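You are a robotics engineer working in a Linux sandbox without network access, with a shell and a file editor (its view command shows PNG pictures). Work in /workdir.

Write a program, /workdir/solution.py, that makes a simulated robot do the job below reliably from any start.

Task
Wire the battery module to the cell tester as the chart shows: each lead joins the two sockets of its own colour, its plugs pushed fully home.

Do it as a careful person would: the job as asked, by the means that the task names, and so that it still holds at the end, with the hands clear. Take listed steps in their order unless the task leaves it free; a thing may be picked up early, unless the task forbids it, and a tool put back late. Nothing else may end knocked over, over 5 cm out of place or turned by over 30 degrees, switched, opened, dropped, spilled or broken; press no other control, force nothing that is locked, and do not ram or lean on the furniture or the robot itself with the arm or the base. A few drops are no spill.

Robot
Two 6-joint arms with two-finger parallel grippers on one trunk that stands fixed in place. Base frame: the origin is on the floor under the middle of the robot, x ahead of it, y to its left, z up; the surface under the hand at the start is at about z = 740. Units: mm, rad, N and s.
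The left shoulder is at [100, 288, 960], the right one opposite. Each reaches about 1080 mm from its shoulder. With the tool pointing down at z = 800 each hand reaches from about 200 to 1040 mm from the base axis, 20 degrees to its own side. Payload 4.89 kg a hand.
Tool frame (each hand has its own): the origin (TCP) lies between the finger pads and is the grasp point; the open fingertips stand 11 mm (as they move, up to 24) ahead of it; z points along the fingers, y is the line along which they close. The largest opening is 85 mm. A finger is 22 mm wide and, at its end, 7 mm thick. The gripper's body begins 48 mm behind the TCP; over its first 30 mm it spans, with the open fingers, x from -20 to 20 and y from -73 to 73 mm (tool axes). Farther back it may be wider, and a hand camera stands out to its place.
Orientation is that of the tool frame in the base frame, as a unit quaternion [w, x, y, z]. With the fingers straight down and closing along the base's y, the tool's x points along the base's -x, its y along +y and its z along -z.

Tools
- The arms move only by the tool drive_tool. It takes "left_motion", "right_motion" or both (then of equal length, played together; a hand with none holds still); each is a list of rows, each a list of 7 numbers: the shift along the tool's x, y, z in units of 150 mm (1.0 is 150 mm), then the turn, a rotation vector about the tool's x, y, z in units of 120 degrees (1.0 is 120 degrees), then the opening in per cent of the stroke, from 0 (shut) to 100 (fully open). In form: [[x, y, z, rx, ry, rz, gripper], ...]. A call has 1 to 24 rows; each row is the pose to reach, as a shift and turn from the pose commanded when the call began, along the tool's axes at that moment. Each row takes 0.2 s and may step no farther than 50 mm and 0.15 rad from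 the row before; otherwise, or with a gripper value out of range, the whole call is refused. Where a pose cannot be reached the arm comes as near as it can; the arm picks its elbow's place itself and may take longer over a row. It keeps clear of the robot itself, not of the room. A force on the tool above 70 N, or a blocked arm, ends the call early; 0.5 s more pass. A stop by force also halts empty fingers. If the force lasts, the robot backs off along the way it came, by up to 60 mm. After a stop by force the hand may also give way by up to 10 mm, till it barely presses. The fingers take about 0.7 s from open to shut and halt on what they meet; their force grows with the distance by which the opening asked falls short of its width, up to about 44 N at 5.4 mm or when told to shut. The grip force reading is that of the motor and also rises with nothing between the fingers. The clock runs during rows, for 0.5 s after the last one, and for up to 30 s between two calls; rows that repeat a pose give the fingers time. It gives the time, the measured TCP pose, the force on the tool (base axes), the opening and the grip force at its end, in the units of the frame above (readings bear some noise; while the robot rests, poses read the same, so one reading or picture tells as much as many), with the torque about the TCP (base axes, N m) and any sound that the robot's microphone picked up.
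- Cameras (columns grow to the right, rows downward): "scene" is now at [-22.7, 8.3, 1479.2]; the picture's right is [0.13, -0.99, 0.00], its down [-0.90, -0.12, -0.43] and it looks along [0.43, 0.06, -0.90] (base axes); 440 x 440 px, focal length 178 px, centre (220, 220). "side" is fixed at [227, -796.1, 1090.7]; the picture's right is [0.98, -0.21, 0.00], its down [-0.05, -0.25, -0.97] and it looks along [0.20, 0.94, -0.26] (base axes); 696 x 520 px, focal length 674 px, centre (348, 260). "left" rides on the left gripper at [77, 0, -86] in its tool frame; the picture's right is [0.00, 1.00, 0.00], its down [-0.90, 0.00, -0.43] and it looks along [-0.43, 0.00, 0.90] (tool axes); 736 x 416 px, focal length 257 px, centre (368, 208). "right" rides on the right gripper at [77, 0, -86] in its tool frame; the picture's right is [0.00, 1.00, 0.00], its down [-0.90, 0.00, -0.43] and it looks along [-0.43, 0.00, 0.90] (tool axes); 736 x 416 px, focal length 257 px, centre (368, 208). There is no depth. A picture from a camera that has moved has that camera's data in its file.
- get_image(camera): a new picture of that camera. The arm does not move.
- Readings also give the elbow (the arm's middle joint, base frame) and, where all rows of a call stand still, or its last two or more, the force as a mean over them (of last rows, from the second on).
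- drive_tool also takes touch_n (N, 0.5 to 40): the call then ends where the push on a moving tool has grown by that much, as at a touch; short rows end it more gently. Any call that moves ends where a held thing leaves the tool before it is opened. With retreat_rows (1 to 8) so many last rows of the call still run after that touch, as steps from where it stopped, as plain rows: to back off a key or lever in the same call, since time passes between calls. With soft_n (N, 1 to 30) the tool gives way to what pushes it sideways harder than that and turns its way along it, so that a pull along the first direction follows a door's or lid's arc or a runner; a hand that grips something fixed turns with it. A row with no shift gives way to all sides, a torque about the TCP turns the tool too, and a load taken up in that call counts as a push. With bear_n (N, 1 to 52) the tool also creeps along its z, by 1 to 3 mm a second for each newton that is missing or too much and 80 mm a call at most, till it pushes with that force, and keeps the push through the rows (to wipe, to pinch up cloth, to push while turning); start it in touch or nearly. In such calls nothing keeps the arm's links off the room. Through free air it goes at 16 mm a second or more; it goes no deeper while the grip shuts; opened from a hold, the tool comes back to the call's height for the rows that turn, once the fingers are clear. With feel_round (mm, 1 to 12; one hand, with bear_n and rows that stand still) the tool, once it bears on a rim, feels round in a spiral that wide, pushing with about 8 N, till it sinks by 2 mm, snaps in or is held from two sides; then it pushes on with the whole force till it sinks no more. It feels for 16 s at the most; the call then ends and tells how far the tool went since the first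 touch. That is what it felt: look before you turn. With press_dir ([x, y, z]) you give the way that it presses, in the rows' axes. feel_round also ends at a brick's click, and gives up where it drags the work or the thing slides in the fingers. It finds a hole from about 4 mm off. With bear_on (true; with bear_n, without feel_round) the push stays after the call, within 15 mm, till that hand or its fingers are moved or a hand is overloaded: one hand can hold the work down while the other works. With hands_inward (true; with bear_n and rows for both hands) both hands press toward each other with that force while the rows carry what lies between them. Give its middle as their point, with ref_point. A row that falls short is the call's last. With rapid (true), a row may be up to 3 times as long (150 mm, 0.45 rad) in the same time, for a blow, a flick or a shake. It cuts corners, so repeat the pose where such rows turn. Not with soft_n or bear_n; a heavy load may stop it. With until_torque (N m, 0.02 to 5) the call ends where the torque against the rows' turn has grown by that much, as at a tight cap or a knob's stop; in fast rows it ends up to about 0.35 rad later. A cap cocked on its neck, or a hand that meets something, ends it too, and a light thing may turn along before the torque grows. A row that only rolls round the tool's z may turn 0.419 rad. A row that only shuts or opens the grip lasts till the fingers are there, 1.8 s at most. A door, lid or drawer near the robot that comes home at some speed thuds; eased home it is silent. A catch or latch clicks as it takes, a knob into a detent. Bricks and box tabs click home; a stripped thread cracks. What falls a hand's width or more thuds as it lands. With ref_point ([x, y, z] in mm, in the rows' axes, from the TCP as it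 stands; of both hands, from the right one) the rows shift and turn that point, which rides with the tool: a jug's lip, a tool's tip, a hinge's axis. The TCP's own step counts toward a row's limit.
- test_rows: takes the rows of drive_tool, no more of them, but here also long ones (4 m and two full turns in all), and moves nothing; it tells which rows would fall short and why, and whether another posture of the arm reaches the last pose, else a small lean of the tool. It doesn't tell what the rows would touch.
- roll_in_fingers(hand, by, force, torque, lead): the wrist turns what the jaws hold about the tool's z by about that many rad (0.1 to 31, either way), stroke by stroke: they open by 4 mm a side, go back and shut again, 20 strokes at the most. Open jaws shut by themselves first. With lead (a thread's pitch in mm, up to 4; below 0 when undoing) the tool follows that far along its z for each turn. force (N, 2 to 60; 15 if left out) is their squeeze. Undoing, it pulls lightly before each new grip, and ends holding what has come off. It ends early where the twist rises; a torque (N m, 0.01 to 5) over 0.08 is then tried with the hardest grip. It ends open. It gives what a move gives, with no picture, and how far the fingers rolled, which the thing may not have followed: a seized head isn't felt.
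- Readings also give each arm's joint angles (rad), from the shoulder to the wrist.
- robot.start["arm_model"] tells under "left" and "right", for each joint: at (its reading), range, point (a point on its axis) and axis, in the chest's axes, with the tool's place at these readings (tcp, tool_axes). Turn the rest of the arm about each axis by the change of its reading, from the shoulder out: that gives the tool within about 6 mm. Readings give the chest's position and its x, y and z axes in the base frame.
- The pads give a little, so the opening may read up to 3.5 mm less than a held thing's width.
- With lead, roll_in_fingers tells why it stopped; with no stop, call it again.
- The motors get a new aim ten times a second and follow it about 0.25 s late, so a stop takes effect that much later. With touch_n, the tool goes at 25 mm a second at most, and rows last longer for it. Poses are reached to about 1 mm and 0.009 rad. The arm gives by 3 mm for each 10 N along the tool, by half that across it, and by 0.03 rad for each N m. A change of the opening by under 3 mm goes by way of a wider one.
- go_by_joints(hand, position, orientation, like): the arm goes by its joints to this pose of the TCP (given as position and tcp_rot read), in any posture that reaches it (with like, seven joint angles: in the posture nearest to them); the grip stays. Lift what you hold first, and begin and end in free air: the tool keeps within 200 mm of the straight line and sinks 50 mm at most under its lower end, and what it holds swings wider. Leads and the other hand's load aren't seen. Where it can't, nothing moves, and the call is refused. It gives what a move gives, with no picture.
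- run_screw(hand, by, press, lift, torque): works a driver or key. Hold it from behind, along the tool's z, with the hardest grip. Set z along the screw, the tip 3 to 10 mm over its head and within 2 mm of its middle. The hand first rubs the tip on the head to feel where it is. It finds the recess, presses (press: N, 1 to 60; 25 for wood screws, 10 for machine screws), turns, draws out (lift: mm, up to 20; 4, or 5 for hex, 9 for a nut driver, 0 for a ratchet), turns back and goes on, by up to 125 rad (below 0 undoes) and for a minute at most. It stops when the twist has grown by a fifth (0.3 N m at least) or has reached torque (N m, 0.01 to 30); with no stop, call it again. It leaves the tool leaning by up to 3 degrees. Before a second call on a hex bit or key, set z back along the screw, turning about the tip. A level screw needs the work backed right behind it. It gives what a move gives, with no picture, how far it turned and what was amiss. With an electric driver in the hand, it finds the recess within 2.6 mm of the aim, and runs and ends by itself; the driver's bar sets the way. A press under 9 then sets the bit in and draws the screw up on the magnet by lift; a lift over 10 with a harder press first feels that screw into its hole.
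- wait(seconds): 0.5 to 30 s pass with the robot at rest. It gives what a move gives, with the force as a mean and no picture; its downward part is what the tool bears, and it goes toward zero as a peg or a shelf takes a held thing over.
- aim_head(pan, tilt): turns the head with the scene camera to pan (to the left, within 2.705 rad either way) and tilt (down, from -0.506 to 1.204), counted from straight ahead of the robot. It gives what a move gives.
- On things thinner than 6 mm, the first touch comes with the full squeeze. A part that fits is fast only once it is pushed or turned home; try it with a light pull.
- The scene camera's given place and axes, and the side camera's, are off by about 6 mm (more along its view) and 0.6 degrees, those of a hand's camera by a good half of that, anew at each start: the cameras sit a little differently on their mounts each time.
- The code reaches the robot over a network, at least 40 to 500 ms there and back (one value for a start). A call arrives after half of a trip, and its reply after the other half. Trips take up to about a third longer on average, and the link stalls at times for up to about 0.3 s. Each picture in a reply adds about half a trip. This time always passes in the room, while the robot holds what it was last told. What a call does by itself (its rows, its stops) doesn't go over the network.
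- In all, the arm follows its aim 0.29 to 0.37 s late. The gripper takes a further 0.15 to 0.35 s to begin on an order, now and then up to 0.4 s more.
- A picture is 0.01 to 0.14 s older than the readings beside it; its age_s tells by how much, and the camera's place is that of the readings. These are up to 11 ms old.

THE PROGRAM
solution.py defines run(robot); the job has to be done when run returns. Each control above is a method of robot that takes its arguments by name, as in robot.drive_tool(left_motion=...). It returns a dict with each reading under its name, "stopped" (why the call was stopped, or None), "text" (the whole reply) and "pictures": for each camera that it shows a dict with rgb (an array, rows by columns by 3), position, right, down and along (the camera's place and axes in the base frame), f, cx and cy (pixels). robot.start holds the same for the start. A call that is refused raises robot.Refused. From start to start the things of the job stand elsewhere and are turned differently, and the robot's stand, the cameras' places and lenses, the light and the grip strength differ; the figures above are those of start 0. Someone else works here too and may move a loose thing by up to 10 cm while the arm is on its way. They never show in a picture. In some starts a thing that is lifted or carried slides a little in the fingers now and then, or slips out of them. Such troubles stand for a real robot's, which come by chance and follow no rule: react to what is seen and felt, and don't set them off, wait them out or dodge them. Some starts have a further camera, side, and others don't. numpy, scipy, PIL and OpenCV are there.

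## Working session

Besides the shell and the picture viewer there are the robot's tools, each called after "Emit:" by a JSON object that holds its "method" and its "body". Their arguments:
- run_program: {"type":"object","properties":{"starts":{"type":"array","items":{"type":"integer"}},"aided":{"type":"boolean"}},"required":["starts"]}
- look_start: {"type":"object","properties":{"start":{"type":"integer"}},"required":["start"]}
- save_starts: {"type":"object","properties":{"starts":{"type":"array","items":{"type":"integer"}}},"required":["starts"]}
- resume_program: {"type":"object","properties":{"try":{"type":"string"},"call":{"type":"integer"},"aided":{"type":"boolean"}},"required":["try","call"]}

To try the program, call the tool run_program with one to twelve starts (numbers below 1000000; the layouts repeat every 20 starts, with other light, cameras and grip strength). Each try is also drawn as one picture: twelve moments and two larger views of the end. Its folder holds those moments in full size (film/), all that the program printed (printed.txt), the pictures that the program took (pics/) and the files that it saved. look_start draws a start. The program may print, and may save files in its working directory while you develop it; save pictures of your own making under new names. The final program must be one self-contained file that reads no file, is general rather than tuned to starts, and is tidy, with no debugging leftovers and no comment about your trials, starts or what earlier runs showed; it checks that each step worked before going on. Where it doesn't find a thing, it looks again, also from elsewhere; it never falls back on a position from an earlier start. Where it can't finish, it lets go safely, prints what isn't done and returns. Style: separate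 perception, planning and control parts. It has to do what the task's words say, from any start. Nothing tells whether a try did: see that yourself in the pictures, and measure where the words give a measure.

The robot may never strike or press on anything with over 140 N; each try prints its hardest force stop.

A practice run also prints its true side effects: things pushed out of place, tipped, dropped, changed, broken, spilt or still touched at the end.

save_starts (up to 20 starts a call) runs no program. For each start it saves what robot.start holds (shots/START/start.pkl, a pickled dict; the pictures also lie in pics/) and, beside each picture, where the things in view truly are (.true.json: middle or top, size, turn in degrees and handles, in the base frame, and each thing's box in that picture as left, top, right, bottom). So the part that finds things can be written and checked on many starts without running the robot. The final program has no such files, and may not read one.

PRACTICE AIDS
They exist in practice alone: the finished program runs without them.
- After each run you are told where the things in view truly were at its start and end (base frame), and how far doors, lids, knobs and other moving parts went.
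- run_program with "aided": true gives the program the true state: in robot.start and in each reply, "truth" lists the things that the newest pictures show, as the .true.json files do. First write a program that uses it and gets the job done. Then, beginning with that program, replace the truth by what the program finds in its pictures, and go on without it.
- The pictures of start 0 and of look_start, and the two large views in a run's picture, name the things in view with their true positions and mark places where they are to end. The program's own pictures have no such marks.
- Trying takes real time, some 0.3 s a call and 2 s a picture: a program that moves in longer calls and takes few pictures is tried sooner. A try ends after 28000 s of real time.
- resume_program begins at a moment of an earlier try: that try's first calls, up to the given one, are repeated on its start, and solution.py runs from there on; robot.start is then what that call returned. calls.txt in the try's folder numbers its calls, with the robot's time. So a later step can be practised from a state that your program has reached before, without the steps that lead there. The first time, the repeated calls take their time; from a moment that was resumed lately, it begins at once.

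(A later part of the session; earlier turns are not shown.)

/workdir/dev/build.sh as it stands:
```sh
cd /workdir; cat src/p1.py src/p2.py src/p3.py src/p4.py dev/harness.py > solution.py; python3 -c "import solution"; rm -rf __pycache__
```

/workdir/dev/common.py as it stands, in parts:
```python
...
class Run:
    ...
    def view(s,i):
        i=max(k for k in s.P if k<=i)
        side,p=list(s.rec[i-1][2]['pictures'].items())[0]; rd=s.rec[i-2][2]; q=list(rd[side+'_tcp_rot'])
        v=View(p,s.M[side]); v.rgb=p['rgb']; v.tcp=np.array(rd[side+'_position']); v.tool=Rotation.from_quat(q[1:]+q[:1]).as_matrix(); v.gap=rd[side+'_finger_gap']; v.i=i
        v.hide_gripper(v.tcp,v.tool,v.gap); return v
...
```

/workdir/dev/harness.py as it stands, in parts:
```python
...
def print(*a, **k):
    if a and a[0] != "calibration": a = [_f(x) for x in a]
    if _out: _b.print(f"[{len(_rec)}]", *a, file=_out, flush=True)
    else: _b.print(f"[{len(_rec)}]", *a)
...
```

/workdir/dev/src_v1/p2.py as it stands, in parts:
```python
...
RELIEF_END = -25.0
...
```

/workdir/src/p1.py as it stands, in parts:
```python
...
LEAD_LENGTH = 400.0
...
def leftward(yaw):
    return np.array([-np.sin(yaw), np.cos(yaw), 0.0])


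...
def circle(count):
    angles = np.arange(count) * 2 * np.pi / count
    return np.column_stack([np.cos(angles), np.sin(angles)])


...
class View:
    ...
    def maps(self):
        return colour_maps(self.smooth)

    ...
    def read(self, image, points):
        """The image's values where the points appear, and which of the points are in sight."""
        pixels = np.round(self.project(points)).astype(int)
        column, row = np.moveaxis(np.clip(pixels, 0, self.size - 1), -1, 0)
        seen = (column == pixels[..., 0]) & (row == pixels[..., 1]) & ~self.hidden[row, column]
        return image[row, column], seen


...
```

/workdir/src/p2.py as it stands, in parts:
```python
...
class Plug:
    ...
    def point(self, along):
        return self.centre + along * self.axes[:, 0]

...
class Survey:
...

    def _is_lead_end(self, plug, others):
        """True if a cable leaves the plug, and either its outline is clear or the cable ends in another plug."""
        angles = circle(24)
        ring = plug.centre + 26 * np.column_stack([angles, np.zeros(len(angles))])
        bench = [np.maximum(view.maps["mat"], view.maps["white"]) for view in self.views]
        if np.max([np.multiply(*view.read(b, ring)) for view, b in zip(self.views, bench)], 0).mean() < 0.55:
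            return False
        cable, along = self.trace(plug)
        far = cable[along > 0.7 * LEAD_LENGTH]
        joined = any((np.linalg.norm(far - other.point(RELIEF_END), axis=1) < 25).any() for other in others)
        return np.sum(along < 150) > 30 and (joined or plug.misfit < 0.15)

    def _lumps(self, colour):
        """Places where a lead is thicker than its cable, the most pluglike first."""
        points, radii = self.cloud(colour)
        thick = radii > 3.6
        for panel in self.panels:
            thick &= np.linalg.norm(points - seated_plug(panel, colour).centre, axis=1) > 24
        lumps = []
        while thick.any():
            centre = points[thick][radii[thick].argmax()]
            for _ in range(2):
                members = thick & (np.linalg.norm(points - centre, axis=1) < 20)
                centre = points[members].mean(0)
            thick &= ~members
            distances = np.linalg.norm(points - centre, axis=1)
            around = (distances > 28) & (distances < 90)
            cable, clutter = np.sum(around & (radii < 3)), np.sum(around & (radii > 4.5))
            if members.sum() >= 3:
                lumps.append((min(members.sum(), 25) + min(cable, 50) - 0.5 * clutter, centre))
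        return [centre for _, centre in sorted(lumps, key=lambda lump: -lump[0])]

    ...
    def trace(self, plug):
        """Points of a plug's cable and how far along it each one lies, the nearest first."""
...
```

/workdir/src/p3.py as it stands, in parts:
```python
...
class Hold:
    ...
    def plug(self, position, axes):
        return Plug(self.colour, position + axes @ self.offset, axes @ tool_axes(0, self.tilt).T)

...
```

```bash
cd /workdir && python3 - <<'E'
p=open('src/p2.py').read()
a=p.index('    def _is_lead_end'); b=p.index('    def _lumps')
p=p[:a]+'''    def _is_lead_end(self, plug, others):
        """Tell a plug from other things of its colour by the bench round it and the cable that leaves it."""
        ring = plug.centre + 26 * np.pad(circle(24), ((0, 0), (0, 1)))
        bare = [np.multiply(*view.read(np.maximum(view.maps["mat"], view.maps["white"]), ring)) for view in self.views]
        cable, along = self.trace(plug)
        if np.max(bare, 0).mean() < 0.55 or np.sum(along < 150) < 30:
            return False
        far = cable[along > 0.7 * LEAD_LENGTH]
        joined = any((np.linalg.norm(far - other.point(RELIEF_END), axis=1) < 25).any() for other in others)
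        before_devices = any(abs((plug.centre - panel.centre) @ leftward(panel.yaw)) < 130 for panel in self.panels)
        return joined or plug.misfit < (0.3 if before_devices else 0.15)

'''+p[b:]
open('src/p2.py','w').write(p)
E
sh dev/build.sh
cat > dev/chk.py <<'E'
# chk.py runprefix: digest of the logs
import sys,glob,re
for d in sorted(glob.glob(f'/workdir/runs/{sys.argv[1]}*'),key=lambda d:int(d.split('start')[-1])):
    L=open(d+'/out.txt').read().splitlines()
    dep=[re.findall(r'depth \w+ (\S+) (\S+)',l)[0] for l in L if ' depth ' in l][-10:]
    print('==',d.split('/')[-1],'picks',sum(' pick ' in l for l in L),'pulls',sum('] pull' in l for l in L),L[-1],'|',L[-2][:150]); print('   depths',*[a for a,b in dep],'worst misfit',max([b for a,b in dep],key=float,default=None))
    for l in L:
        if re.search(r'\] !|Trying|felt|False$|Traceback|Error|File "',l) or ('moved' in l and max(abs(float(x)) for x in re.search(r'\((.*)\)',l)[1].split())>6): print('  ',l[:170])
E
```

```text
(no output)
```

Emit:
{"method": "run_program", "body": {"starts": [1,2,4,5,6,7]}}

```text
start 1: the program ran to its end; ended at 934 s after 632 calls; force stops 0; side effects: none; picture: runs/007_start1/film.png
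truly, at the start (base frame, mm): black test lead middle [387.0, 161.0, 742.0]; black plug middle [515.0, 158.0, 746.0], turned -116.0 degrees; black plug middle [466.0, 57.0, 746.0], turned -116.0 degrees; blue test lead middle [392.0, 41.0, 743.0]; blue plug middle [501.0, 117.0, 746.0], turned -82.0 degrees; blue plug middle [515.0, 3.0, 746.0], turned -80.0 degrees; red test lead middle [408.0, -96.0, 742.0]; red plug middle [525.0, -37.0, 746.0], turned -90.0 degrees; red plug middle [526.0, -149.0, 746.0], turned -90.0 degrees; green test lead middle [401.0, -156.0, 743.0]; green plug middle [512.0, -87.0, 746.0], turned -83.0 degrees; green plug middle [524.0, -198.0, 746.0], turned -84.0 degrees; yellow test lead middle [343.0, -396.0, 742.0]; yellow plug middle [450.0, -322.0, 746.0], turned -81.0 degrees; yellow plug middle [468.0, -433.0, 746.0], turned -81.0 degrees; battery module middle [663.0, 39.0, 780.0], turned -92.0 degrees
truly, at the end (base frame, mm): black test lead middle [492.0, -2.0, 760.0]; black plug middle [596.0, 122.0, 785.0], turned -92.0 degrees; black plug middle [582.0, -133.0, 785.0], turned -94.0 degrees; blue test lead middle [501.0, -61.0, 761.0]; blue plug middle [595.0, 82.0, 785.0], turned -92.0 degrees; blue plug middle [576.0, -213.0, 785.0], turned -94.0 degrees; red test lead middle [472.0, -102.0, 763.0]; red plug middle [591.0, -38.0, 785.0], turned -92.0 degrees; red plug middle [579.0, -173.0, 785.0], turned -94.0 degrees; green test lead middle [500.0, -101.0, 760.0]; green plug middle [594.0, 42.0, 785.0], turned -92.0 degrees; green plug middle [574.0, -253.0, 785.0], turned -94.0 degrees; yellow test lead middle [495.0, -140.0, 766.0]; yellow plug middle [592.0, 2.0, 785.0], turned -92.0 degrees; yellow plug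 middle [571.0, -293.0, 785.0], turned -94.0 degrees; green t-shirt middle [431.0, -663.0, 762.0]

start 2: the program ran to its end; ended at 1029 s after 654 calls; force stops 0; side effects: none; picture: runs/007_start2/film.png
truly, at the start (base frame, mm): black test lead middle [401.0, 357.0, 742.0]; black plug middle [529.0, 380.0, 746.0], turned -105.0 degrees; black plug middle [500.0, 272.0, 746.0], turned -105.0 degrees; blue test lead middle [479.0, 163.0, 743.0]; blue plug middle [591.0, 230.0, 746.0], turned -85.0 degrees; blue plug middle [602.0, 119.0, 746.0], turned -85.0 degrees; red test lead middle [473.0, 105.0, 742.0]; red plug middle [590.0, 163.0, 746.0], turned -89.0 degrees; red plug middle [591.0, 51.0, 746.0], turned -89.0 degrees; green test lead middle [480.0, -34.0, 743.0]; green plug middle [599.0, 20.0, 746.0], turned -91.0 degrees; green plug middle [596.0, -92.0, 746.0], turned -91.0 degrees; yellow test lead middle [369.0, -53.0, 742.0]; yellow plug middle [501.0, -59.0, 746.0], turned -117.0 degrees; yellow plug middle [445.0, -156.0, 746.0], turned -118.0 degrees; thumb nut middle [573.0, 529.0, 753.0], turned 90.0 degrees
truly, at the end (base frame, mm): black test lead middle [547.0, 186.0, 761.0]; black plug middle [647.0, 311.0, 785.0], turned -90.0 degrees; black plug middle [643.0, 59.0, 785.0], turned -91.0 degrees; blue test lead middle [560.0, 126.0, 761.0]; blue plug middle [647.0, 271.0, 785.0], turned -90.0 degrees; blue plug middle [642.0, -22.0, 785.0], turned -90.0 degrees; red test lead middle [532.0, 82.0, 762.0]; red plug middle [647.0, 152.0, 785.0], turned -90.0 degrees; red plug middle [642.0, 18.0, 785.0], turned -90.0 degrees; green test lead middle [559.0, 85.0, 762.0]; green plug middle [647.0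, 231.0, 785.0], turned -90.0 degrees; green plug middle [642.0, -61.0, 785.0], turned -91.0 degrees; yellow test lead middle [558.0, 46.0, 764.0]; yellow plug middle [647.0, 192.0, 785.0], turned -90.0 degrees; yellow plug middle [641.0, -101.0, 785.0], turned -91.0 degrees; green t-shirt middle [481.0, -463.0, 762.0]

start 4: the program ran to its end; ended at 984 s after 576 calls; force stops 0; side effects: none; picture: runs/007_start4/film.png
truly, at the start (base frame, mm): black test lead middle [391.0, 287.0, 742.0]; black plug middle [516.0, 320.0, 746.0], turned -101.0 degrees; black plug middle [497.0, 210.0, 746.0], turned -102.0 degrees; blue test lead middle [394.0, 267.0, 743.0]; blue plug middle [533.0, 255.0, 746.0], turned -115.0 degrees; blue plug middle [458.0, 166.0, 746.0], turned -117.0 degrees; red test lead middle [307.0, 107.0, 742.0]; red plug middle [435.0, 86.0, 746.0], turned -125.0 degrees; red plug middle [371.0, -6.0, 746.0], turned -125.0 degrees; green test lead middle [331.0, -121.0, 742.0]; green plug middle [444.0, -57.0, 746.0], turned -86.0 degrees; green plug middle [452.0, -168.0, 746.0], turned -86.0 degrees; yellow test lead middle [255.0, -264.0, 740.0]; yellow plug middle [373.0, -211.0, 746.0], turned -91.0 degrees; yellow plug middle [371.0, -323.0, 746.0], turned -91.0 degrees; cell tester middle [618.0, -168.0, 797.0], turned -90.0 degrees
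truly, at the end (base frame, mm): black test lead middle [449.0, 37.0, 761.0]; black plug middle [547.0, 162.0, 785.0], turned -90.0 degrees; black plug middle [547.0, -88.0, 785.0], turned -90.0 degrees; blue test lead middle [460.0, -21.0, 763.0]; blue plug middle [547.0, 122.0, 785.0], turned -90.0 degrees; blue plug middle [547.0, -168.0, 785.0], turned -90.0 degrees; red test lead middle [433.0, -61.0, 762.0]; red plug middle [547.0, 2.0, 785.0], turned -90.0 degrees; red plug middle [547.0, -128.0, 785.0], turned -90.0 degrees; green test lead middle [462.0, -63.0, 760.0]; green plug middle [547.0, 82.0, 785.0], turned -90.0 degrees; green plug middle [547.0, -208.0, 785.0], turned -90.0 degrees; yellow test lead middle [461.0, -102.0, 761.0]; yellow plug middle [547.0, 42.0, 785.0], turned -90.0 degrees; yellow plug middle [547.0, -248.0, 785.0], turned -90.0 degrees; green t-shirt middle [381.0, -613.0, 762.0]

start 5: the program ran to its end; ended at 933 s after 581 calls; force stops 0; side effects: none; picture: runs/007_start5/film.png
truly, at the start (base frame, mm): black test lead middle [312.0, 162.0, 742.0]; black plug middle [397.0, 256.0, 746.0], turned -71.0 degrees; black plug middle [445.0, 155.0, 746.0], turned -73.0 degrees; blue test lead middle [327.0, 156.0, 743.0]; blue plug middle [441.0, 215.0, 746.0], turned -92.0 degrees; blue plug middle [447.0, 102.0, 746.0], turned -85.0 degrees; red test lead middle [342.0, 5.0, 743.0]; red plug middle [458.0, 63.0, 746.0], turned -89.0 degrees; red plug middle [460.0, -49.0, 746.0], turned -89.0 degrees; green test lead middle [342.0, -72.0, 742.0]; green plug middle [451.0, -3.0, 746.0], turned -83.0 degrees; green plug middle [465.0, -114.0, 746.0], turned -83.0 degrees; yellow test lead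 middle [297.0, -203.0, 742.0]; yellow plug middle [416.0, -150.0, 746.0], turned -91.0 degrees; yellow plug middle [413.0, -262.0, 746.0], turned -91.0 degrees; cell tester middle [618.0, -118.0, 797.0], turned -90.0 degrees
truly, at the end (base frame, mm): black test lead middle [450.0, 87.0, 760.0]; black plug middle [547.0, 212.0, 785.0], turned -90.0 degrees; black plug middle [547.0, -38.0, 785.0], turned -90.0 degrees; blue test lead middle [461.0, 27.0, 762.0]; blue plug middle [547.0, 172.0, 785.0], turned -90.0 degrees; blue plug middle [547.0, -118.0, 785.0], turned -90.0 degrees; red test lead middle [434.0, -15.0, 763.0]; red plug middle [547.0, 52.0, 785.0], turned -90.0 degrees; red plug middle [547.0, -78.0, 785.0], turned -90.0 degrees; green test lead middle [462.0, -13.0, 760.0]; green plug middle [547.0, 132.0, 785.0], turned -90.0 degrees; green plug middle [547.0, -158.0, 785.0], turned -90.0 degrees; yellow test lead middle [459.0, -53.0, 766.0]; yellow plug middle [547.0, 92.0, 785.0], turned -90.0 degrees; yellow plug middle [547.0, -198.0, 785.0], turned -90.0 degrees; green t-shirt middle [381.0, -563.0, 762.0]

start 6: the program ran to its end; ended at 984 s after 626 calls; force stops 0; side effects: none; picture: runs/007_start6/film.png
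truly, at the start (base frame, mm): black test lead middle [318.0, 265.0, 742.0]; black plug middle [448.0, 262.0, 746.0], turned -117.0 degrees; black plug middle [397.0, 162.0, 746.0], turned -117.0 degrees; blue test lead middle [366.0, 80.0, 742.0]; blue plug middle [495.0, 99.0, 746.0], turned -107.0 degrees; blue plug middle [462.0, -8.0, 746.0], turned -107.0 degrees; red test lead middle [359.0, 12.0, 743.0]; red plug middle [478.0, 63.0, 746.0], turned -91.0 degrees; red plug middle [475.0, -49.0, 746.0], turned -91.0 degrees; green test lead middle [358.0, -136.0, 742.0]; green plug middle [475.0, -80.0, 746.0], turned -90.0 degrees; green plug middle [475.0, -192.0, 746.0], turned -90.0 degrees; yellow test lead middle [251.0, -155.0, 739.0]; yellow plug middle [382.0, -156.0, 746.0], turned -116.0 degrees; yellow plug middle [332.0, -256.0, 746.0], turned -116.0 degrees; cell tester middle [600.0, -123.0, 797.0], turned -90.0 degrees
truly, at the end (base frame, mm): black test lead middle [442.0, 87.0, 761.0]; black plug middle [547.0, 212.0, 785.0], turned -90.0 degrees; black plug middle [528.0, -44.0, 785.0], turned -90.0 degrees; blue test lead middle [454.0, 29.0, 760.0]; blue plug middle [547.0, 172.0, 785.0], turned -90.0 degrees; blue plug middle [528.0, -124.0, 785.0], turned -90.0 degrees; red test lead middle [425.0, -11.0, 762.0]; red plug middle [547.0, 52.0, 785.0], turned -90.0 degrees; red plug middle [528.0, -84.0, 785.0], turned -89.0 degrees; green test lead middle [454.0, -16.0, 762.0]; green plug middle [547.0, 132.0, 785.0], turned -90.0 degrees; green plug middle [529.0, -164.0, 785.0], turned -90.0 degrees; yellow test lead middle [454.0, -53.0, 765.0]; yellow plug middle [547.0, 92.0, 785.0], turned -90.0 degrees; yellow plug middle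 [529.0, -204.0, 785.0], turned -90.0 degrees; green t-shirt middle [381.0, -563.0, 762.0]

start 7: the program ran to its end; ended at 1141 s after 612 calls; force stops 0; side effects: none; picture: runs/007_start7/film.png
truly, at the start (base frame, mm): black test lead middle [380.0, 277.0, 742.0]; black plug middle [505.0, 312.0, 746.0], turned -100.0 degrees; black plug middle [486.0, 202.0, 746.0], turned -100.0 degrees; blue test lead middle [419.0, 39.0, 742.0]; blue plug middle [540.0, 89.0, 746.0], turned -93.0 degrees; blue plug middle [534.0, -23.0, 746.0], turned -93.0 degrees; red test lead middle [402.0, -40.0, 743.0]; red plug middle [517.0, 22.0, 746.0], turned -87.0 degrees; red plug middle [522.0, -90.0, 746.0], turned -87.0 degrees; green test lead middle [315.0, -92.0, 742.0]; green plug middle [435.0, -40.0, 746.0], turned -92.0 degrees; green plug middle [430.0, -152.0, 746.0], turned -92.0 degrees; yellow test lead middle [404.0, -250.0, 742.0]; yellow plug middle [525.0, -204.0, 746.0], turned -95.0 degrees; yellow plug middle [516.0, -315.0, 746.0], turned -95.0 degrees; cell tester middle [661.0, -168.0, 797.0], turned -92.0 degrees
truly, at the end (base frame, mm): black test lead middle [487.0, 38.0, 761.0]; black plug middle [578.0, 167.0, 785.0], turned -88.0 degrees; black plug middle [592.0, -86.0, 785.0], turned -92.0 degrees; blue test lead middle [498.0, -19.0, 761.0]; blue plug middle [579.0, 127.0, 785.0], turned -88.0 degrees; blue plug middle [590.0, -166.0, 785.0], turned -92.0 degrees; red test lead middle [474.0, -62.0, 762.0]; red plug middle [583.0, 8.0, 785.0], turned -88.0 degrees; red plug middle [591.0, -126.0, 785.0], turned -92.0 degrees; green test lead middle [500.0, -61.0, 760.0]; green plug middle [581.0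, 87.0, 785.0], turned -88.0 degrees; green plug middle [589.0, -206.0, 785.0], turned -92.0 degrees; yellow test lead middle [498.0, -100.0, 763.0]; yellow plug middle [582.0, 47.0, 785.0], turned -88.0 degrees; yellow plug middle [588.0, -246.0, 785.0], turned -92.0 degrees; green t-shirt middle [431.0, -613.0, 762.0]
```

```bash
cd /workdir && ls runs | tail -20 && python3 dev/chk.py 007
```

```text
002_start0
003_start0
003_start11
003_start14
003_start16
003_start28
003_start3
004_start0
005_start0
005_start3
006_start0
006_start3
007_start1
007_start2
007_start4
007_start5
007_start6
007_start7
== 007_start1 picks 10 pulls 3 [632] real 814 cpu 84 | [632] Not done: the blue plug isn't fully home in the module; the blue plug isn't fully home in the tester
   depths 17.7 16.3 17.7 18.3 17.5 17.7 15.2 18.0 17.9 17.5 worst misfit .04
   [324] pick black (514 151) .89 .05 free (-.32 -1.2 .32) .15 .07 False
   [343]   felt (11.5 -.00 4.6) (-.80 -.20 .10)
== 007_start2 picks 12 pulls 5 [654] real 878 cpu 89 | [654] Not done: the blue plug isn't fully home in the module; the blue plug isn't fully home in the tester
   depths 18.1 16.5 17.2 18.2 17.0 17.9 15.5 17.4 17.9 17.5 worst misfit .05
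== 007_start4 picks 12 pulls 1 [576] real 821 cpu 74 | [576] Not done: the blue plug isn't fully home in the module; the blue plug isn't fully home in the tester
   depths 17.8 15.5 17.4 18.5 17.9 17.7 14.8 18.1 18.1 17.2 worst misfit .05
   [255] pick blue (473 194) 1.3 .03 free (.14 -.22 1.6) -.15 .03 False
   [389] ! the sockets aren't where they were 11.9 (496 -128 833) (1.2 .50 .20)
   [397] Trying again: the sockets aren't where they were
   [450] ! the sockets aren't where they were 12.2 (496 -128 833) (.80 -.50 -.40)
   [458] Trying again: the sockets aren't where they were
== 007_start5 picks 11 pulls 3 [581] real 812 cpu 71 | [581] Not done: the blue plug isn't fully home in the tester
   depths 18.2 16.8 17.6 17.9 17.6 17.8 15.8 18.2 18.0 17.6 worst misfit .04
== 007_start6 picks 10 pulls 5 [626] real 894 cpu 83 | [626] Not done: the blue plug isn't fully home in the module; the blue plug isn't fully home in the tester
   depths 18.1 15.9 18.0 18.1 17.5 17.7 14.7 18.0 17.6 17.5 worst misfit .05
   [439] Trying again: stopped in row 15 (left hand): the force on the tool changed by as much as was asked; the commanded pose now lies on the row's line, as far along as t
== 007_start7 picks 11 pulls 5 [612] real 943 cpu 83 | [612] Not done: the blue plug isn't fully home in the module; the blue plug isn't fully home in the tester
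   depths 17.9 16.1 17.7 17.5 17.5 17.7 14.6 17.8 17.4 17.5 worst misfit .05
   [440] Trying again: stopped in row 10 (left hand): the force on the tool changed by as much as was asked; the commanded pose now lies on the row's line, as far along as t
```

```bash
cd /workdir && cat src/p1.py
```

```text
"""Wire the battery module to the cell tester with five banana-plug leads.

The hand cameras are calibrated on the socket rows. Then, lead by lead, the bench is surveyed from
three places, plugs that lie under finished cables are drawn out by their own cable, and each plug
is picked up, pushed home and looked at. Lengths are in mm, angles in rad, forces in N.
"""
import itertools
from copy import copy
from dataclasses import dataclass, replace
from functools import cached_property

import cv2
import numpy as np
from scipy.ndimage import map_coordinates
from scipy.optimize import least_squares
from scipy.sparse.csgraph import dijkstra
from scipy.spatial import cKDTree
from scipy.spatial.transform import Rotation

COLOURS = ("black", "blue", "green", "yellow", "red")
DEVICES = ("module", "tester")
UP = np.array([0.0, 0.0, 1.0])
BENCH_Z = 740.0

SOCKET_HEIGHT = 45.0
SOCKET_PITCH = 40.0
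DISC_RADIUS = 12.5
DEVICE_SIZE = np.array([120.0, 230.0, 115.0])

# Places along a plug, from the middle of its body toward the pin.
BODY_HALF = np.array([14.0, 6.0, 6.0])
PIN_TIP = 33.5
RELIEF_END = -25.0
HOME_DEPTH = 19.0
LEAD_LENGTH = 400.0

FINGER_REACH = 23.9
FINGER_HALF_WIDTH = 11.0


# ------------------------------------------------------------------------------------------------
# Geometry
# ------------------------------------------------------------------------------------------------

def heading(yaw):
    return np.array([np.cos(yaw), np.sin(yaw), 0.0])


def leftward(yaw):
    return np.array([-np.sin(yaw), np.cos(yaw), 0.0])


def level_axes(yaw):
    return np.column_stack([heading(yaw), leftward(yaw), UP])


def tool_axes(yaw=0.0, tilt=0.0, roll=0.0):
    """Fingers down and leaning toward the heading by tilt, with the camera on the near side."""
    return Rotation.from_euler("ZXY", [yaw, roll, -tilt]).as_matrix() @ np.diag([-1.0, 1.0, -1.0])


def bearing(vector):
    return float(np.arctan2(vector[1], vector[0]))


def wrap(angle):
    return (angle + np.pi) % (2 * np.pi) - np.pi


def ramp(x, zero, one):
    return np.clip((x - zero) / (one - zero), 0.0, 1.0)


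def lattice(*ranges):
    return np.stack(np.meshgrid(*ranges, indexing="ij"), -1)


def circle(count):
    angles = np.arange(count) * 2 * np.pi / count
    return np.column_stack([np.cos(angles), np.sin(angles)])


# ------------------------------------------------------------------------------------------------
# Perception: pictures
# ------------------------------------------------------------------------------------------------

def sample(image, pixels):
    if image.ndim == 2:
        return map_coordinates(image, [pixels[..., 1], pixels[..., 0]], order=1, mode="nearest")
    return np.stack([sample(image[..., k], pixels) for k in range(image.shape[2])], -1)


def disc_kernel(radius):
    return cv2.getStructuringElement(cv2.MORPH_ELLIPSE, (2 * radius + 1, 2 * radius + 1))


def colour_maps(smooth):
    """For each pixel, from 0 to 1, how well it matches each lead colour, white and the blue mat."""
    hue, saturation, value = cv2.split(cv2.cvtColor(smooth / 255, cv2.COLOR_RGB2HSV))
    matlike = (abs(hue - 210) < 25) & (saturation > 0.12) & (saturation < 0.6) & (value > 0.25)
    mat = np.median(smooth[matlike], 0) if matlike.sum() > 500 else np.array([100.0, 130.0, 160.0])
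    r, g, b = cv2.split((smooth + 4) / (mat + 4).astype(np.float32))

    def hued(middle, width, pale):
        off = abs((hue - middle + 180) % 360 - 180)
        return (ramp(off, width + 8, width - 8) * ramp(saturation, pale - 0.1, pale + 0.1)
                * ramp(value, 0.06, 0.14))

    maps = {"red": hued(355, 25, 0.36), "yellow": hued(54, 22, 0.33), "green": hued(140, 32, 0.3)}
    maps["blue"] = hued(221, 18, 0.4) * ramp(g / b, 0.9, 0.78) * ramp(b, 0.3, 0.45)
    chroma = (smooth.max(2) - smooth.min(2)) / float(max(mat[2] - mat[0], 30.0))
    fringe = cv2.dilate(np.maximum(maps["red"], maps["yellow"]), disc_kernel(2))
    maps["black"] = ramp(b, 0.7, 0.45) * ramp(chroma, 0.65, 0.35) * (1 - fringe)
    maps["white"] = ramp(saturation, 0.36, 0.24) * ramp(r, 0.6, 0.85)
    maps["mat"] = (ramp(abs(hue - 210), 45, 30) * ramp(saturation, 0.06, 0.12) * ramp(r / b, 1.4, 1.3)
                   * (1 - maps["blue"]) * (1 - maps["black"]))
    return maps


class View:
    """A hand camera's picture with its pose. mount: the camera's shift and turn in its own axes."""

    def __init__(self, picture, mount=None):
        self.smooth = cv2.GaussianBlur(np.asarray(picture["rgb"], np.float32), (0, 0), 0.7)
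        self.size = np.array(self.smooth.shape[1::-1])
        self.f = float(picture["f"])
        self.middle = np.array([picture["cx"], picture["cy"]]) - 0.5
        self.given_position = np.array(picture["position"], float)
        axes = np.array([picture[k] for k in ("right", "down", "along")], float).T
        self.given_axes = Rotation.from_matrix(axes).as_matrix()
        self.set_mount(np.zeros(6) if mount is None else mount)
        self.hidden = np.zeros(self.smooth.shape[:2], bool)

    def set_mount(self, mount):
        self.position = self.given_position + self.given_axes @ mount[:3]
        self.axes = self.given_axes @ Rotation.from_rotvec(mount[3:]).as_matrix()

    def hide(self, points):
        """Disregard what the convex hull of these points covers."""
        mask = np.zeros(self.hidden.shape, np.uint8)
        outline = cv2.convexHull(self.project(points).astype(np.float32))
        cv2.fillConvexPoly(mask, np.round(outline).astype(np.int32), 1)
        self.hidden = self.hidden | (cv2.dilate(mask, disc_kernel(1)) > 0)

    def without(self, points):
        view = copy(self)
        view.hide(points)
        return view

    def hide_gripper(self, tcp, tool, gap):
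        pad, tip = gap / 2, 24.0 - 13.0 * (gap / 85.0) ** 2
        parts = ((11.5, (pad, tip), (pad + 8, tip), (pad, tip - 45), (pad + 17, tip - 38)),
                 (19.5, (pad + 3, tip - 40), (pad + 13, tip - 40), (8, -66), (22, -66)),
                 (14.0, (pad + 22, tip - 45), (pad + 31, tip - 47), (66, -64), (20, -64)),
                 (20.0, (0, -55), (24, -55), (0, -70), (40, -70)))
        for (half_width, *profile), sign in itertools.product(parts, (-1, 1)):
            corners = [[x, sign * y, z] for x in (-half_width, half_width) for y, z in profile]
            self.hide(tcp + np.array(corners) @ tool.T)

    @cached_property
    def maps(self):
        return colour_maps(self.smooth)

    @cached_property
    def colours(self):
        return np.dstack([self.maps[colour] for colour in COLOURS])

    @cached_property
    def widened_colours(self):
        return cv2.dilate(self.colours, disc_kernel(1))

    def depth(self, points):
        return (np.asarray(points) - self.position) @ self.axes[:, 2]

    def project(self, points):
        local = (np.asarray(points) - self.position) @ self.axes
        return self.middle + self.f * local[..., :2] / np.maximum(local[..., 2:], 1.0)

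    def at_height(self, pixels, z):
        flat = (np.asarray(pixels, float) - self.middle) / self.f
        rays = np.concatenate([flat, np.ones_like(flat[..., :1])], -1) @ self.axes.T
        return self.position + rays * ((z - self.position[2]) / np.minimum(rays[..., 2], -0.05))[..., None]

    def read(self, image, points):
        """The image's values where the points appear, and which of the points are in sight."""
        pixels = np.round(self.project(points)).astype(int)
        column, row = np.moveaxis(np.clip(pixels, 0, self.size - 1), -1, 0)
        seen = (column == pixels[..., 0]) & (row == pixels[..., 1]) & ~self.hidden[row, column]
        return image[row, column], seen


# ------------------------------------------------------------------------------------------------
# Perception: socket rows
# ------------------------------------------------------------------------------------------------

@dataclass
class Panel:
    """A device's front: its middle socket, the way a plug goes in, and the colours from the left."""
    centre: np.ndarray
    yaw: float
    order: tuple

    def socket(self, colour):
        return self.centre + (2 - self.order.index(colour)) * SOCKET_PITCH * leftward(self.yaw)

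    def on_face(self, colour, offsets):
        """Points on the front, given to the left of and above a socket."""
        return self.socket(colour) + offsets @ level_axes(self.yaw).T[1:]

    def covers(self, points, margin):
        """Which points lie in the device, grown by a margin."""
        ahead, aside, above = np.moveaxis((points - self.centre) @ level_axes(self.yaw), -1, 0)
        depth, width, height = DEVICE_SIZE
        return ((ahead > -margin) & (ahead < depth + margin) & (abs(aside) < width / 2 + margin)
                & (above < height - SOCKET_HEIGHT + margin))


def find_panels(view, level):
    """Rows of five differently coloured discs on white, at the sockets' height."""
    cell = 2.0
    grid = lattice(view.position[0] + np.arange(40.0, 560.0, cell),
                   view.position[1] + np.arange(-450.0, 450.0, cell), [level])[:, :, 0]

    def on_ring(name, radius, degrees):
        image = (view.maps[name] * ~view.hidden).astype(np.float32)
        rings = [view.project(grid + radius * np.array([0, np.cos(a), np.sin(a)])) for a in np.radians(degrees)]
        return np.mean([cv2.remap(image, ring.astype(np.float32), None, cv2.INTER_LINEAR) for ring in rings], 0)

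    def row_match(image, yaw):
        shifts = [k * SOCKET_PITCH / cell * leftward(yaw) for k in range(-2, 3)]
        return sum(cv2.warpAffine(image, np.array([[1, 0, s[1]], [0, 1, s[0]]]), image.shape[1::-1])
                   for s in shifts)

    discs = np.dstack([on_ring(colour, 9.5, range(0, 360, 45)) for colour in COLOURS])
    discs *= on_ring("white", 16.0, [-45, -10, 25, 155, 190, 225])[..., None]
    yaws = np.radians(np.arange(-36, 37, 2))
    rows = np.array([row_match(discs.max(2), yaw) for yaw in yaws])
    panels = []
    for _ in range(4):
        k, i, j = np.unravel_index(rows.argmax(), rows.shape)
        rows[:, np.linalg.norm(grid - grid[i, j], axis=-1) < 170] = 0
        sockets = grid[i, j] + np.outer(2 - np.arange(5), SOCKET_PITCH * leftward(yaws[k]))
        match = sample(discs, ((sockets - grid[0, 0]) / cell)[:, 1::-1])
        order = max(itertools.permutations(range(5)), key=lambda p: match[range(5), p].sum())
        if match[range(5), order].min() > 0.25 and match[range(5), order].mean() > 0.45:
            panels.append(Panel(grid[i, j].copy(), yaws[k], tuple(COLOURS[c] for c in order)))
    return panels


def locate_disc(view, panel, colour, search, least):
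    """Pixel of a socket's middle, from the rim of its disc; None if too little of the rim shows."""
    spokes = circle(72)
    radii = np.arange(DISC_RADIUS - search - 1.5, DISC_RADIUS + search + 1.5, 0.1)
    points = panel.on_face(colour, spokes[:, None] * radii[:, None])
    own, in_sight = view.read(view.maps[colour], points)
    seen = in_sight.all(1)
    good = seen & (own[:, 0] > 0.4)
    if good.mean() < least:
        return None
    shades = sample(view.smooth, view.project(points))
    disc, ends = np.median(shades[good, 0], 0), shades[seen, -1]
    face = np.median(ends[ends.min(1) >= np.median(ends.min(1))], 0)
    if face.min() < disc.min() + 15:
        return None
    share = (shades - disc) @ (face - disc) / np.sum((face - disc) ** 2)
    first, spoke = np.argmax(share > 0.5, 1), np.arange(len(spokes))
    good &= (first > 0) & (share[spoke, np.minimum(first + 12, len(radii) - 1)] > 0.7)
    if good.mean() < least:
        return None
    low, high = share[spoke, first - 1][good], share[spoke, first][good]
    rim = spokes[good] * (radii[first[good]] - 0.1 * (high - 0.5) / (high - low))[:, None]
    fit = least_squares(lambda c: np.r_[np.hypot(*(rim - c[:2]).T) - c[2], c[2] - DISC_RADIUS],
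                        [0, 0, DISC_RADIUS], loss="cauchy", f_scale=0.25)
    if np.sum(abs(fit.fun) < 0.45) < least * len(spokes) or abs(fit.x[2] - DISC_RADIUS) > 1.2:
        return None
    return view.project(panel.on_face(colour, fit.x[:2]))


def sight_discs(views, panel, search, least):
    sightings = [(view, colour, locate_disc(view, panel, colour, search, least))
                 for view in views for colour in COLOURS]
    return [s for s in sightings if s[2] is not None]


def disc_misses(panel, sightings):
    return np.concatenate([view.project(panel.socket(colour)) - pixel for view, colour, pixel in sightings])


def calibrate(views, panel):
    """The camera's true mount and the panel's pose from several views of its discs, or None."""
    def apply(x):
        for view in views:
            view.set_mount(x[4:])
        return Panel(x[:3].copy(), x[3], panel.order)

    def residuals(x):
        return np.r_[disc_misses(apply(x), sightings), x[4:7] * 0.03, x[7:] * 25, (x[2] - panel.centre[2]) * 0.01]

    x = np.r_[panel.centre, panel.yaw, np.zeros(6)]
    for search in (6, 6, 3, 2):
        sightings = sight_discs(views, apply(x), search, 0.65)
        if len(sightings) < 4:
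            return None
        fit = least_squares(residuals, x, loss="soft_l1", f_scale=0.3, x_scale="jac")
        x = fit.x
    print("calibration", len(sightings), x.round(4), np.sqrt(np.mean(fit.fun ** 2)).round(3))  # dev
    if len(sightings) < 3 * len(views) or np.sqrt(np.mean(fit.fun ** 2)) > 0.5:
        return None
    return x[4:], apply(x)


def track_panel(views, panel):
    """The panel's pose as these views show it; None if its discs aren't near where they were."""
    def shifted(x):
        return Panel(panel.centre + [x[0], x[1], 0], panel.yaw + x[2], panel.order)

    x = np.zeros(3)
    for search in (5, 5, 2):
        sightings = sight_discs(views, shifted(x), search, 0.36)
        if not sightings:
            return None
        fit = least_squares(lambda x: np.r_[disc_misses(shifted(x), sightings), x * [0.05, 0.05, 8]], x,
                            loss="soft_l1", f_scale=0.3, x_scale=[1, 1, 0.02])
        x = fit.x
    enough = len({colour for _, colour, _ in sightings}) >= 2
    return shifted(x) if enough and np.median(abs(fit.fun)) < 0.8 else None


def follow_panel(views, panel):
    """Like track_panel, but searches the pictures if the device has been moved."""
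    found = track_panel(views, panel)
    for view in views:
        if found is None:
            alike = [p for p in find_panels(view, panel.centre[2]) if p.order == panel.order]
            if alike:
                found = track_panel(views, min(alike, key=lambda p: np.linalg.norm(p.centre - panel.centre)))
    return found
```

```bash
cd /workdir && cat src/p2.py
```

```text
# ------------------------------------------------------------------------------------------------
# Perception: plugs and cables
# ------------------------------------------------------------------------------------------------

@dataclass
class Plug:
    """A plug's pose; its first axis points to the pin. misfit is near 0 for a clear sighting."""
    colour: str
    centre: np.ndarray
    axes: np.ndarray
    misfit: float = 0.0

    @property
    def yaw(self):
        return bearing(self.axes[:, 0])

    @property
    def pitch(self):
        return float(np.arcsin(self.axes[2, 0]))

    def point(self, along):
        return self.centre + along * self.axes[:, 0]

    def place(self, part):
        return self.centre + part @ self.axes.T

    def moved(self, step):
        turn = Rotation.from_rotvec(step[3:]).as_matrix()
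        return Plug(self.colour, self.centre + self.axes @ step[:3], self.axes @ turn)


def rounded_box(half, radius):
    signs = np.array(list(itertools.product((-1, 1), repeat=3)))
    bulges = np.vstack([np.eye(3), (1 - np.eye(3)) / np.sqrt(2)])
    return np.vstack([signs * (half - radius + radius * bulge) for bulge in bulges])


def turned_part(*stations):
    return np.array([[along, *(radius * spoke)] for along, radius in stations for spoke in circle(12)])


BODY = rounded_box(BODY_HALF, 1.2)
RELIEF = turned_part((-BODY_HALF[0], 4.5), (RELIEF_END, 2.6))
STUB = turned_part((RELIEF_END, 1.8), (RELIEF_END - 14, 1.8))

# How far a fit may shift a plug along, across and up, and roll, pitch and yaw it.
ANY_POSE = (50, 50, 50, 0.15, 1, 2)
ON_BENCH = (50, 50, 0, 0, 0, 2)
LENGTHWISE = (20, 1, 0, 0, 0, 0)


def outline_distance(view, points, pixels):
    """Signed distance in pixels to the outline of the points' convex hull; negative inside."""
    flat = view.project(points)
    hull = flat[cv2.convexHull(flat.astype(np.float32), returnPoints=False)[:, 0]]
    edges = np.roll(hull, -1, 0) - hull
    normals = edges[:, ::-1] * [1, -1] / (np.linalg.norm(edges, axis=1, keepdims=True) + 1e-9)
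    return (pixels @ normals.T - np.sum(normals * hull, 1)).max(-1)


def plug_distance(view, plug, pixels, parts=(BODY, RELIEF, STUB)):
    return np.min([outline_distance(view, plug.place(part), pixels) for part in parts], 0)


def plug_cover(view, plug, pixels, bloom):
    """How much of each pixel the plug covers, if blur widens its outline by bloom."""
    return 0.5 - 0.5 * np.tanh((plug_distance(view, plug, pixels) - bloom) / 1.2)


def plug_evidence(view, plug, margin):
    """The pixels round a plug, how much each has its colour, and how much each counts."""
    reach = margin * view.f / max(view.depth(plug.centre), 40.0)
    flat = view.project(plug.place(np.vstack([BODY, RELIEF])))
    low, high = np.clip([flat.min(0) - reach, flat.max(0) + reach + 1], 0, view.size).astype(int)
    pixels = lattice(np.arange(low[0], high[0]), np.arange(low[1], high[1])).reshape(-1, 2)
    pixels = pixels[~view.hidden[pixels[:, 1], pixels[:, 0]]]
    pixels = pixels[plug_distance(view, plug, pixels, (BODY, RELIEF)) < reach]
    own = view.maps[plug.colour][pixels[:, 1], pixels[:, 0]]
    others = [colour != plug.colour for colour in COLOURS]
    foreign = view.widened_colours[pixels[:, 1], pixels[:, 0]][:, others].max(1)
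    return pixels, own, 1 - 0.8 * foreign * (1 - own)


def fit_plug(views, plug, spread, margins=(6.0, 3.5)):
    """Fit a plug's outline to its colour in the views; None if it is out of sight."""
    spread = np.array([*spread, 0.7])
    free = spread > 0
    step = np.zeros(7)

    def residuals(x):
        step[free] = x
        trial = plug.moved(step[:6])
        misses = [(plug_cover(view, trial, pixels, step[6]) - own) * weight
                  for view, pixels, own, weight in evidence]
        return np.concatenate(misses + [x / spread[free]])

    for margin in margins:
        evidence = [(view, *plug_evidence(view, plug.moved(step[:6]), margin)) for view in views]
        evidence = [e for e in evidence if len(e[1]) > 80]
        if not evidence:
            return None
        scale = np.array([1, 1, 1, 0.05, 0.05, 0.05, 0.3])[free]
        step[free] = least_squares(residuals, step[free], x_scale=scale, max_nfev=12, ftol=1e-3).x
    found = plug.moved(step[:6])
    wrong = area = 3.0
    for view, pixels, own, weight in evidence:
        cover = plug_cover(view, found, pixels, np.clip(step[6], -0.6, 1.2))
        wrong += np.sum(((cover - own) * weight) ** 2)
        area += np.sum(cover * weight ** 2)
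    return replace(found, misfit=wrong / area)


def pin_contrast(views, plug):
    """How much greyer than the blue mat beside it the place of the pin is."""
    def greyness(view, aside):
        line = plug.place(lattice(np.arange(22.0, 32.0, 1.5), [aside], [0.0]).reshape(-1, 3))
        r, _, b = (sample(view.smooth, view.project(line)) + 5).T
        return np.median(np.log(r / b))

    return np.median([max(greyness(view, aside) for aside in (-1, 0, 1)) - min(greyness(view, -5), greyness(view, 5))
                      for view in views])


def seated_plug(panel, colour, depth=HOME_DEPTH):
    """A plug whose tip is that far inside its socket."""
    return Plug(colour, panel.socket(colour) + (depth - PIN_TIP) * heading(panel.yaw), level_axes(panel.yaw))


def plug_depth(views, panel, colour):
    """How far the plug in a socket is pushed in: 0 if there is none, None if it can't be told."""
    views = [view.without(panel.on_face(colour, (DISC_RADIUS + 1.5) * circle(24))) for view in views]
    fits = [fit_plug(views, seated_plug(panel, colour, depth), LENGTHWISE) for depth in (HOME_DEPTH, 9.0)]
    plug = min((fit for fit in fits if fit is not None), key=lambda fit: fit.misfit, default=None)
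    if plug is None:
        return None
    depth = float((plug.point(PIN_TIP) - panel.socket(colour)) @ heading(panel.yaw))
    print("  depth", colour, depth, plug.misfit)  # dev
    if plug.misfit > 0.5 or not 2 < depth < HOME_DEPTH + 5:
        return 0.0
    return depth if plug.misfit < 0.25 else None


def slip_in_hand(view, expected):
    """How far a held plug's rear end is from where it should be, lengthwise."""
    view = view.without(expected.place(lattice([2.0, 60.0], [-14.0, 14.0], [6.0]).reshape(-1, 3)))
    seen = fit_plug([view], expected, LENGTHWISE)
    if seen is not None: print("  slip", (seen.centre - expected.centre) @ expected.axes[:, :2], seen.misfit)  # dev
    if seen is None or seen.misfit > 0.45:
        return np.inf
    return float((seen.centre - expected.centre) @ expected.axes[:, 0])


class Survey:
    """What several views from different places show of the space in front of the devices."""

    def __init__(self, views, panels, bench_z):
        self.views, self.panels, self.bench_z = list(views), list(panels), bench_z
        self._clouds = {}

    def _shades(self, points):
        """By view, point and colour: the match; 1 where the view doesn't show the point."""
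        shades, seen = map(np.array, zip(*(view.read(view.colours, points) for view in self.views)))
        return np.where(seen[..., None], shades, 1.0), seen

    def _match(self, points, colours):
        """High where all views but one show one of the colours, and the last some lead's colour."""
        shades, seen = self._shades(points)
        own = np.sort(shades[..., [COLOURS.index(colour) for colour in colours]], 0)[1].max(-1)
        return np.minimum(own, shades.max(-1).min(0)), seen.sum(0)

    def occupied(self, points, colours=COLOURS):
        return self._match(points, colours)[0] > 0.5

    def on_mat(self, points):
        """Which points are over bare mat."""
        points = points * (1 - UP) + self.bench_z * UP
        return np.max([np.multiply(*view.read(view.maps["mat"], points)) for view in self.views], 0) > 0.5

    def cloud(self, colour):
        """Points of a lead in space, and its half thickness at each."""
        if colour not in self._clouds:
            points, radii = map(np.concatenate, zip(*(self._triangulate(view, colour) for view in self.views[:3])))
            _, kept = np.unique(np.round(points / 2.5), axis=0, return_index=True)
            self._clouds[colour] = points[kept], radii[kept]
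        return self._clouds[colour]

    def _triangulate(self, view, colour):
        own = ((view.maps[colour] > 0.4) & ~view.hidden).astype(np.uint8)
        bridged = cv2.morphologyEx(own, cv2.MORPH_CLOSE, disc_kernel(3)) & (view.colours.max(2) > 0.3)
        inset = cv2.distanceTransform(own | bridged, cv2.DIST_L2, 5)
        rows, columns = np.nonzero(own & (inset >= cv2.dilate(inset, disc_kernel(1)) - 0.5))
        pixels = np.column_stack([columns, rows])
        scale = view.depth(view.at_height(np.moveaxis(np.indices(own.shape)[::-1], 0, -1), self.bench_z)) / view.f
        bulky = cv2.dilate((inset * scale > 13).astype(np.uint8), disc_kernel(20))
        pixels = pixels[(bulky[rows, columns] == 0) & (scale[rows, columns] < 2.2)]
        heights = self.bench_z + np.arange(-9.0, 66.0, 1.5)[:, None]
        shades, seen = self._shades(view.at_height(pixels, heights))
        shades = np.maximum(shades[..., COLOURS.index(colour)], 0.3 * shades.max(-1))
        score = np.where(seen, shades, 0.5).prod(0) * (seen.sum(0) > 1)
        score = cv2.GaussianBlur(score, (1, 5), 0) if len(pixels) else score
        weights = score ** 2 * (score > 0.6 * score.max(0)) * (abs(heights - heights[score.argmax(0), 0]) < 24)
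        z = (weights * heights).sum(0) / (weights.sum(0) + 1e-9)
        points = view.at_height(pixels, z)
        good = (score.max(0) > 0.25) & (z > self.bench_z - 4)
        good &= self._in_work_area(points)
        return points[good], ((inset - 0.5)[pixels[:, 1], pixels[:, 0]] * view.depth(points) / view.f)[good]

    def _in_work_area(self, points):
        """In front of the devices or beside them, but neither on nor between them."""
        ahead, aside, _ = np.moveaxis([(points - p.centre) @ level_axes(p.yaw) for p in self.panels], -1, 0)
        return (((ahead < -7) | (abs(aside) > DEVICE_SIZE[1] / 2 + 25)).all(0)
                & ((ahead > -380) & (ahead < 110) & (abs(aside) < 450)).any(0))

    def loose_plugs(self, colour):
        """The plugs of a colour that are in no socket, the clearest first."""
        points = self.cloud(colour)[0]
        seated = [seated_plug(panel, colour) for panel in self.panels]
        fits = [self._plug_at(colour, lump, points[np.linalg.norm(points - lump, axis=1) < 30])
                for lump in self._lumps(colour)[:6]]
        likely = []
        for fit in sorted((fit for fit in fits if fit is not None and fit.misfit < 0.45), key=lambda fit: fit.misfit):
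            if all(np.linalg.norm(fit.centre - other.centre) > 13 for other in seated + likely):
                likely.append(fit)
        return [plug for plug in likely if self._is_lead_end(plug, seated + likely)]

    def _is_lead_end(self, plug, others):
        """Tell a plug from other things of its colour by the bench round it and the cable that leaves it."""
        ring = plug.centre + 26 * np.pad(circle(24), ((0, 0), (0, 1)))
        bare = [np.multiply(*view.read(np.maximum(view.maps["mat"], view.maps["white"]), ring)) for view in self.views]
        cable, along = self.trace(plug)
        if np.max(bare, 0).mean() < 0.55 or np.sum(along < 150) < 30:
            return False
        far = cable[along > 0.7 * LEAD_LENGTH]
        joined = any((np.linalg.norm(far - other.point(RELIEF_END), axis=1) < 25).any() for other in others)
        before_devices = any(abs((plug.centre - panel.centre) @ leftward(panel.yaw)) < 130 for panel in self.panels)
        return joined or plug.misfit < (0.3 if before_devices else 0.15)

    def _lumps(self, colour):
        """Places where a lead is thicker than its cable, the most pluglike first."""
        points, radii = self.cloud(colour)
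        thick = radii > 3.6
        for panel in self.panels:
            thick &= np.linalg.norm(points - seated_plug(panel, colour).centre, axis=1) > 24
        lumps = []
        while thick.any():
            centre = points[thick][radii[thick].argmax()]
            for _ in range(2):
                members = thick & (np.linalg.norm(points - centre, axis=1) < 20)
                centre = points[members].mean(0)
            thick &= ~members
            distances = np.linalg.norm(points - centre, axis=1)
            around = (distances > 28) & (distances < 90)
            cable, clutter = np.sum(around & (radii < 3)), np.sum(around & (radii > 4.5))
            if members.sum() >= 3:
                lumps.append((min(members.sum(), 25) + min(cable, 50) - 0.5 * clutter, centre))
        return [centre for _, centre in sorted(lumps, key=lambda lump: -lump[0])]

    def _plug_at(self, colour, centre, points):
        axis = np.linalg.svd(points - points.mean(0), full_matrices=False)[2][0]
        fits = []
        for pin in (axis, -axis):
            axes = Rotation.from_euler("ZY", [bearing(pin), -np.arcsin(pin[2])]).as_matrix()
            fit = fit_plug(self.views, Plug(colour, centre + 2 * pin, axes), ANY_POSE)
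            if fit is not None and fit.centre[2] > self.bench_z:
                fits.append(replace(fit, misfit=fit.misfit + 0.08 * ramp(pin_contrast(self.views, fit), 0.14, 0.04)))
        return min(fits, key=lambda fit: fit.misfit, default=None)

    def trace(self, plug):
        """Points of a plug's cable and how far along it each one lies, the nearest first."""
        points = np.vstack([plug.point(RELIEF_END), self.cloud(plug.colour)[0]])
        tree = cKDTree(points)
        links = tree.sparse_distance_matrix(tree, 40.0, output_type="coo_matrix").tocsr()
        links.data += 0.02 * np.maximum(links.data - 6, 0) ** 2
        along = dijkstra(links, indices=0) - RELIEF_END
        order = [k for k in np.argsort(along)
                 if along[k] < 1.5 * LEAD_LENGTH and np.linalg.norm(points[k] - plug.centre) > 24]
        return points[order], along[order]
```

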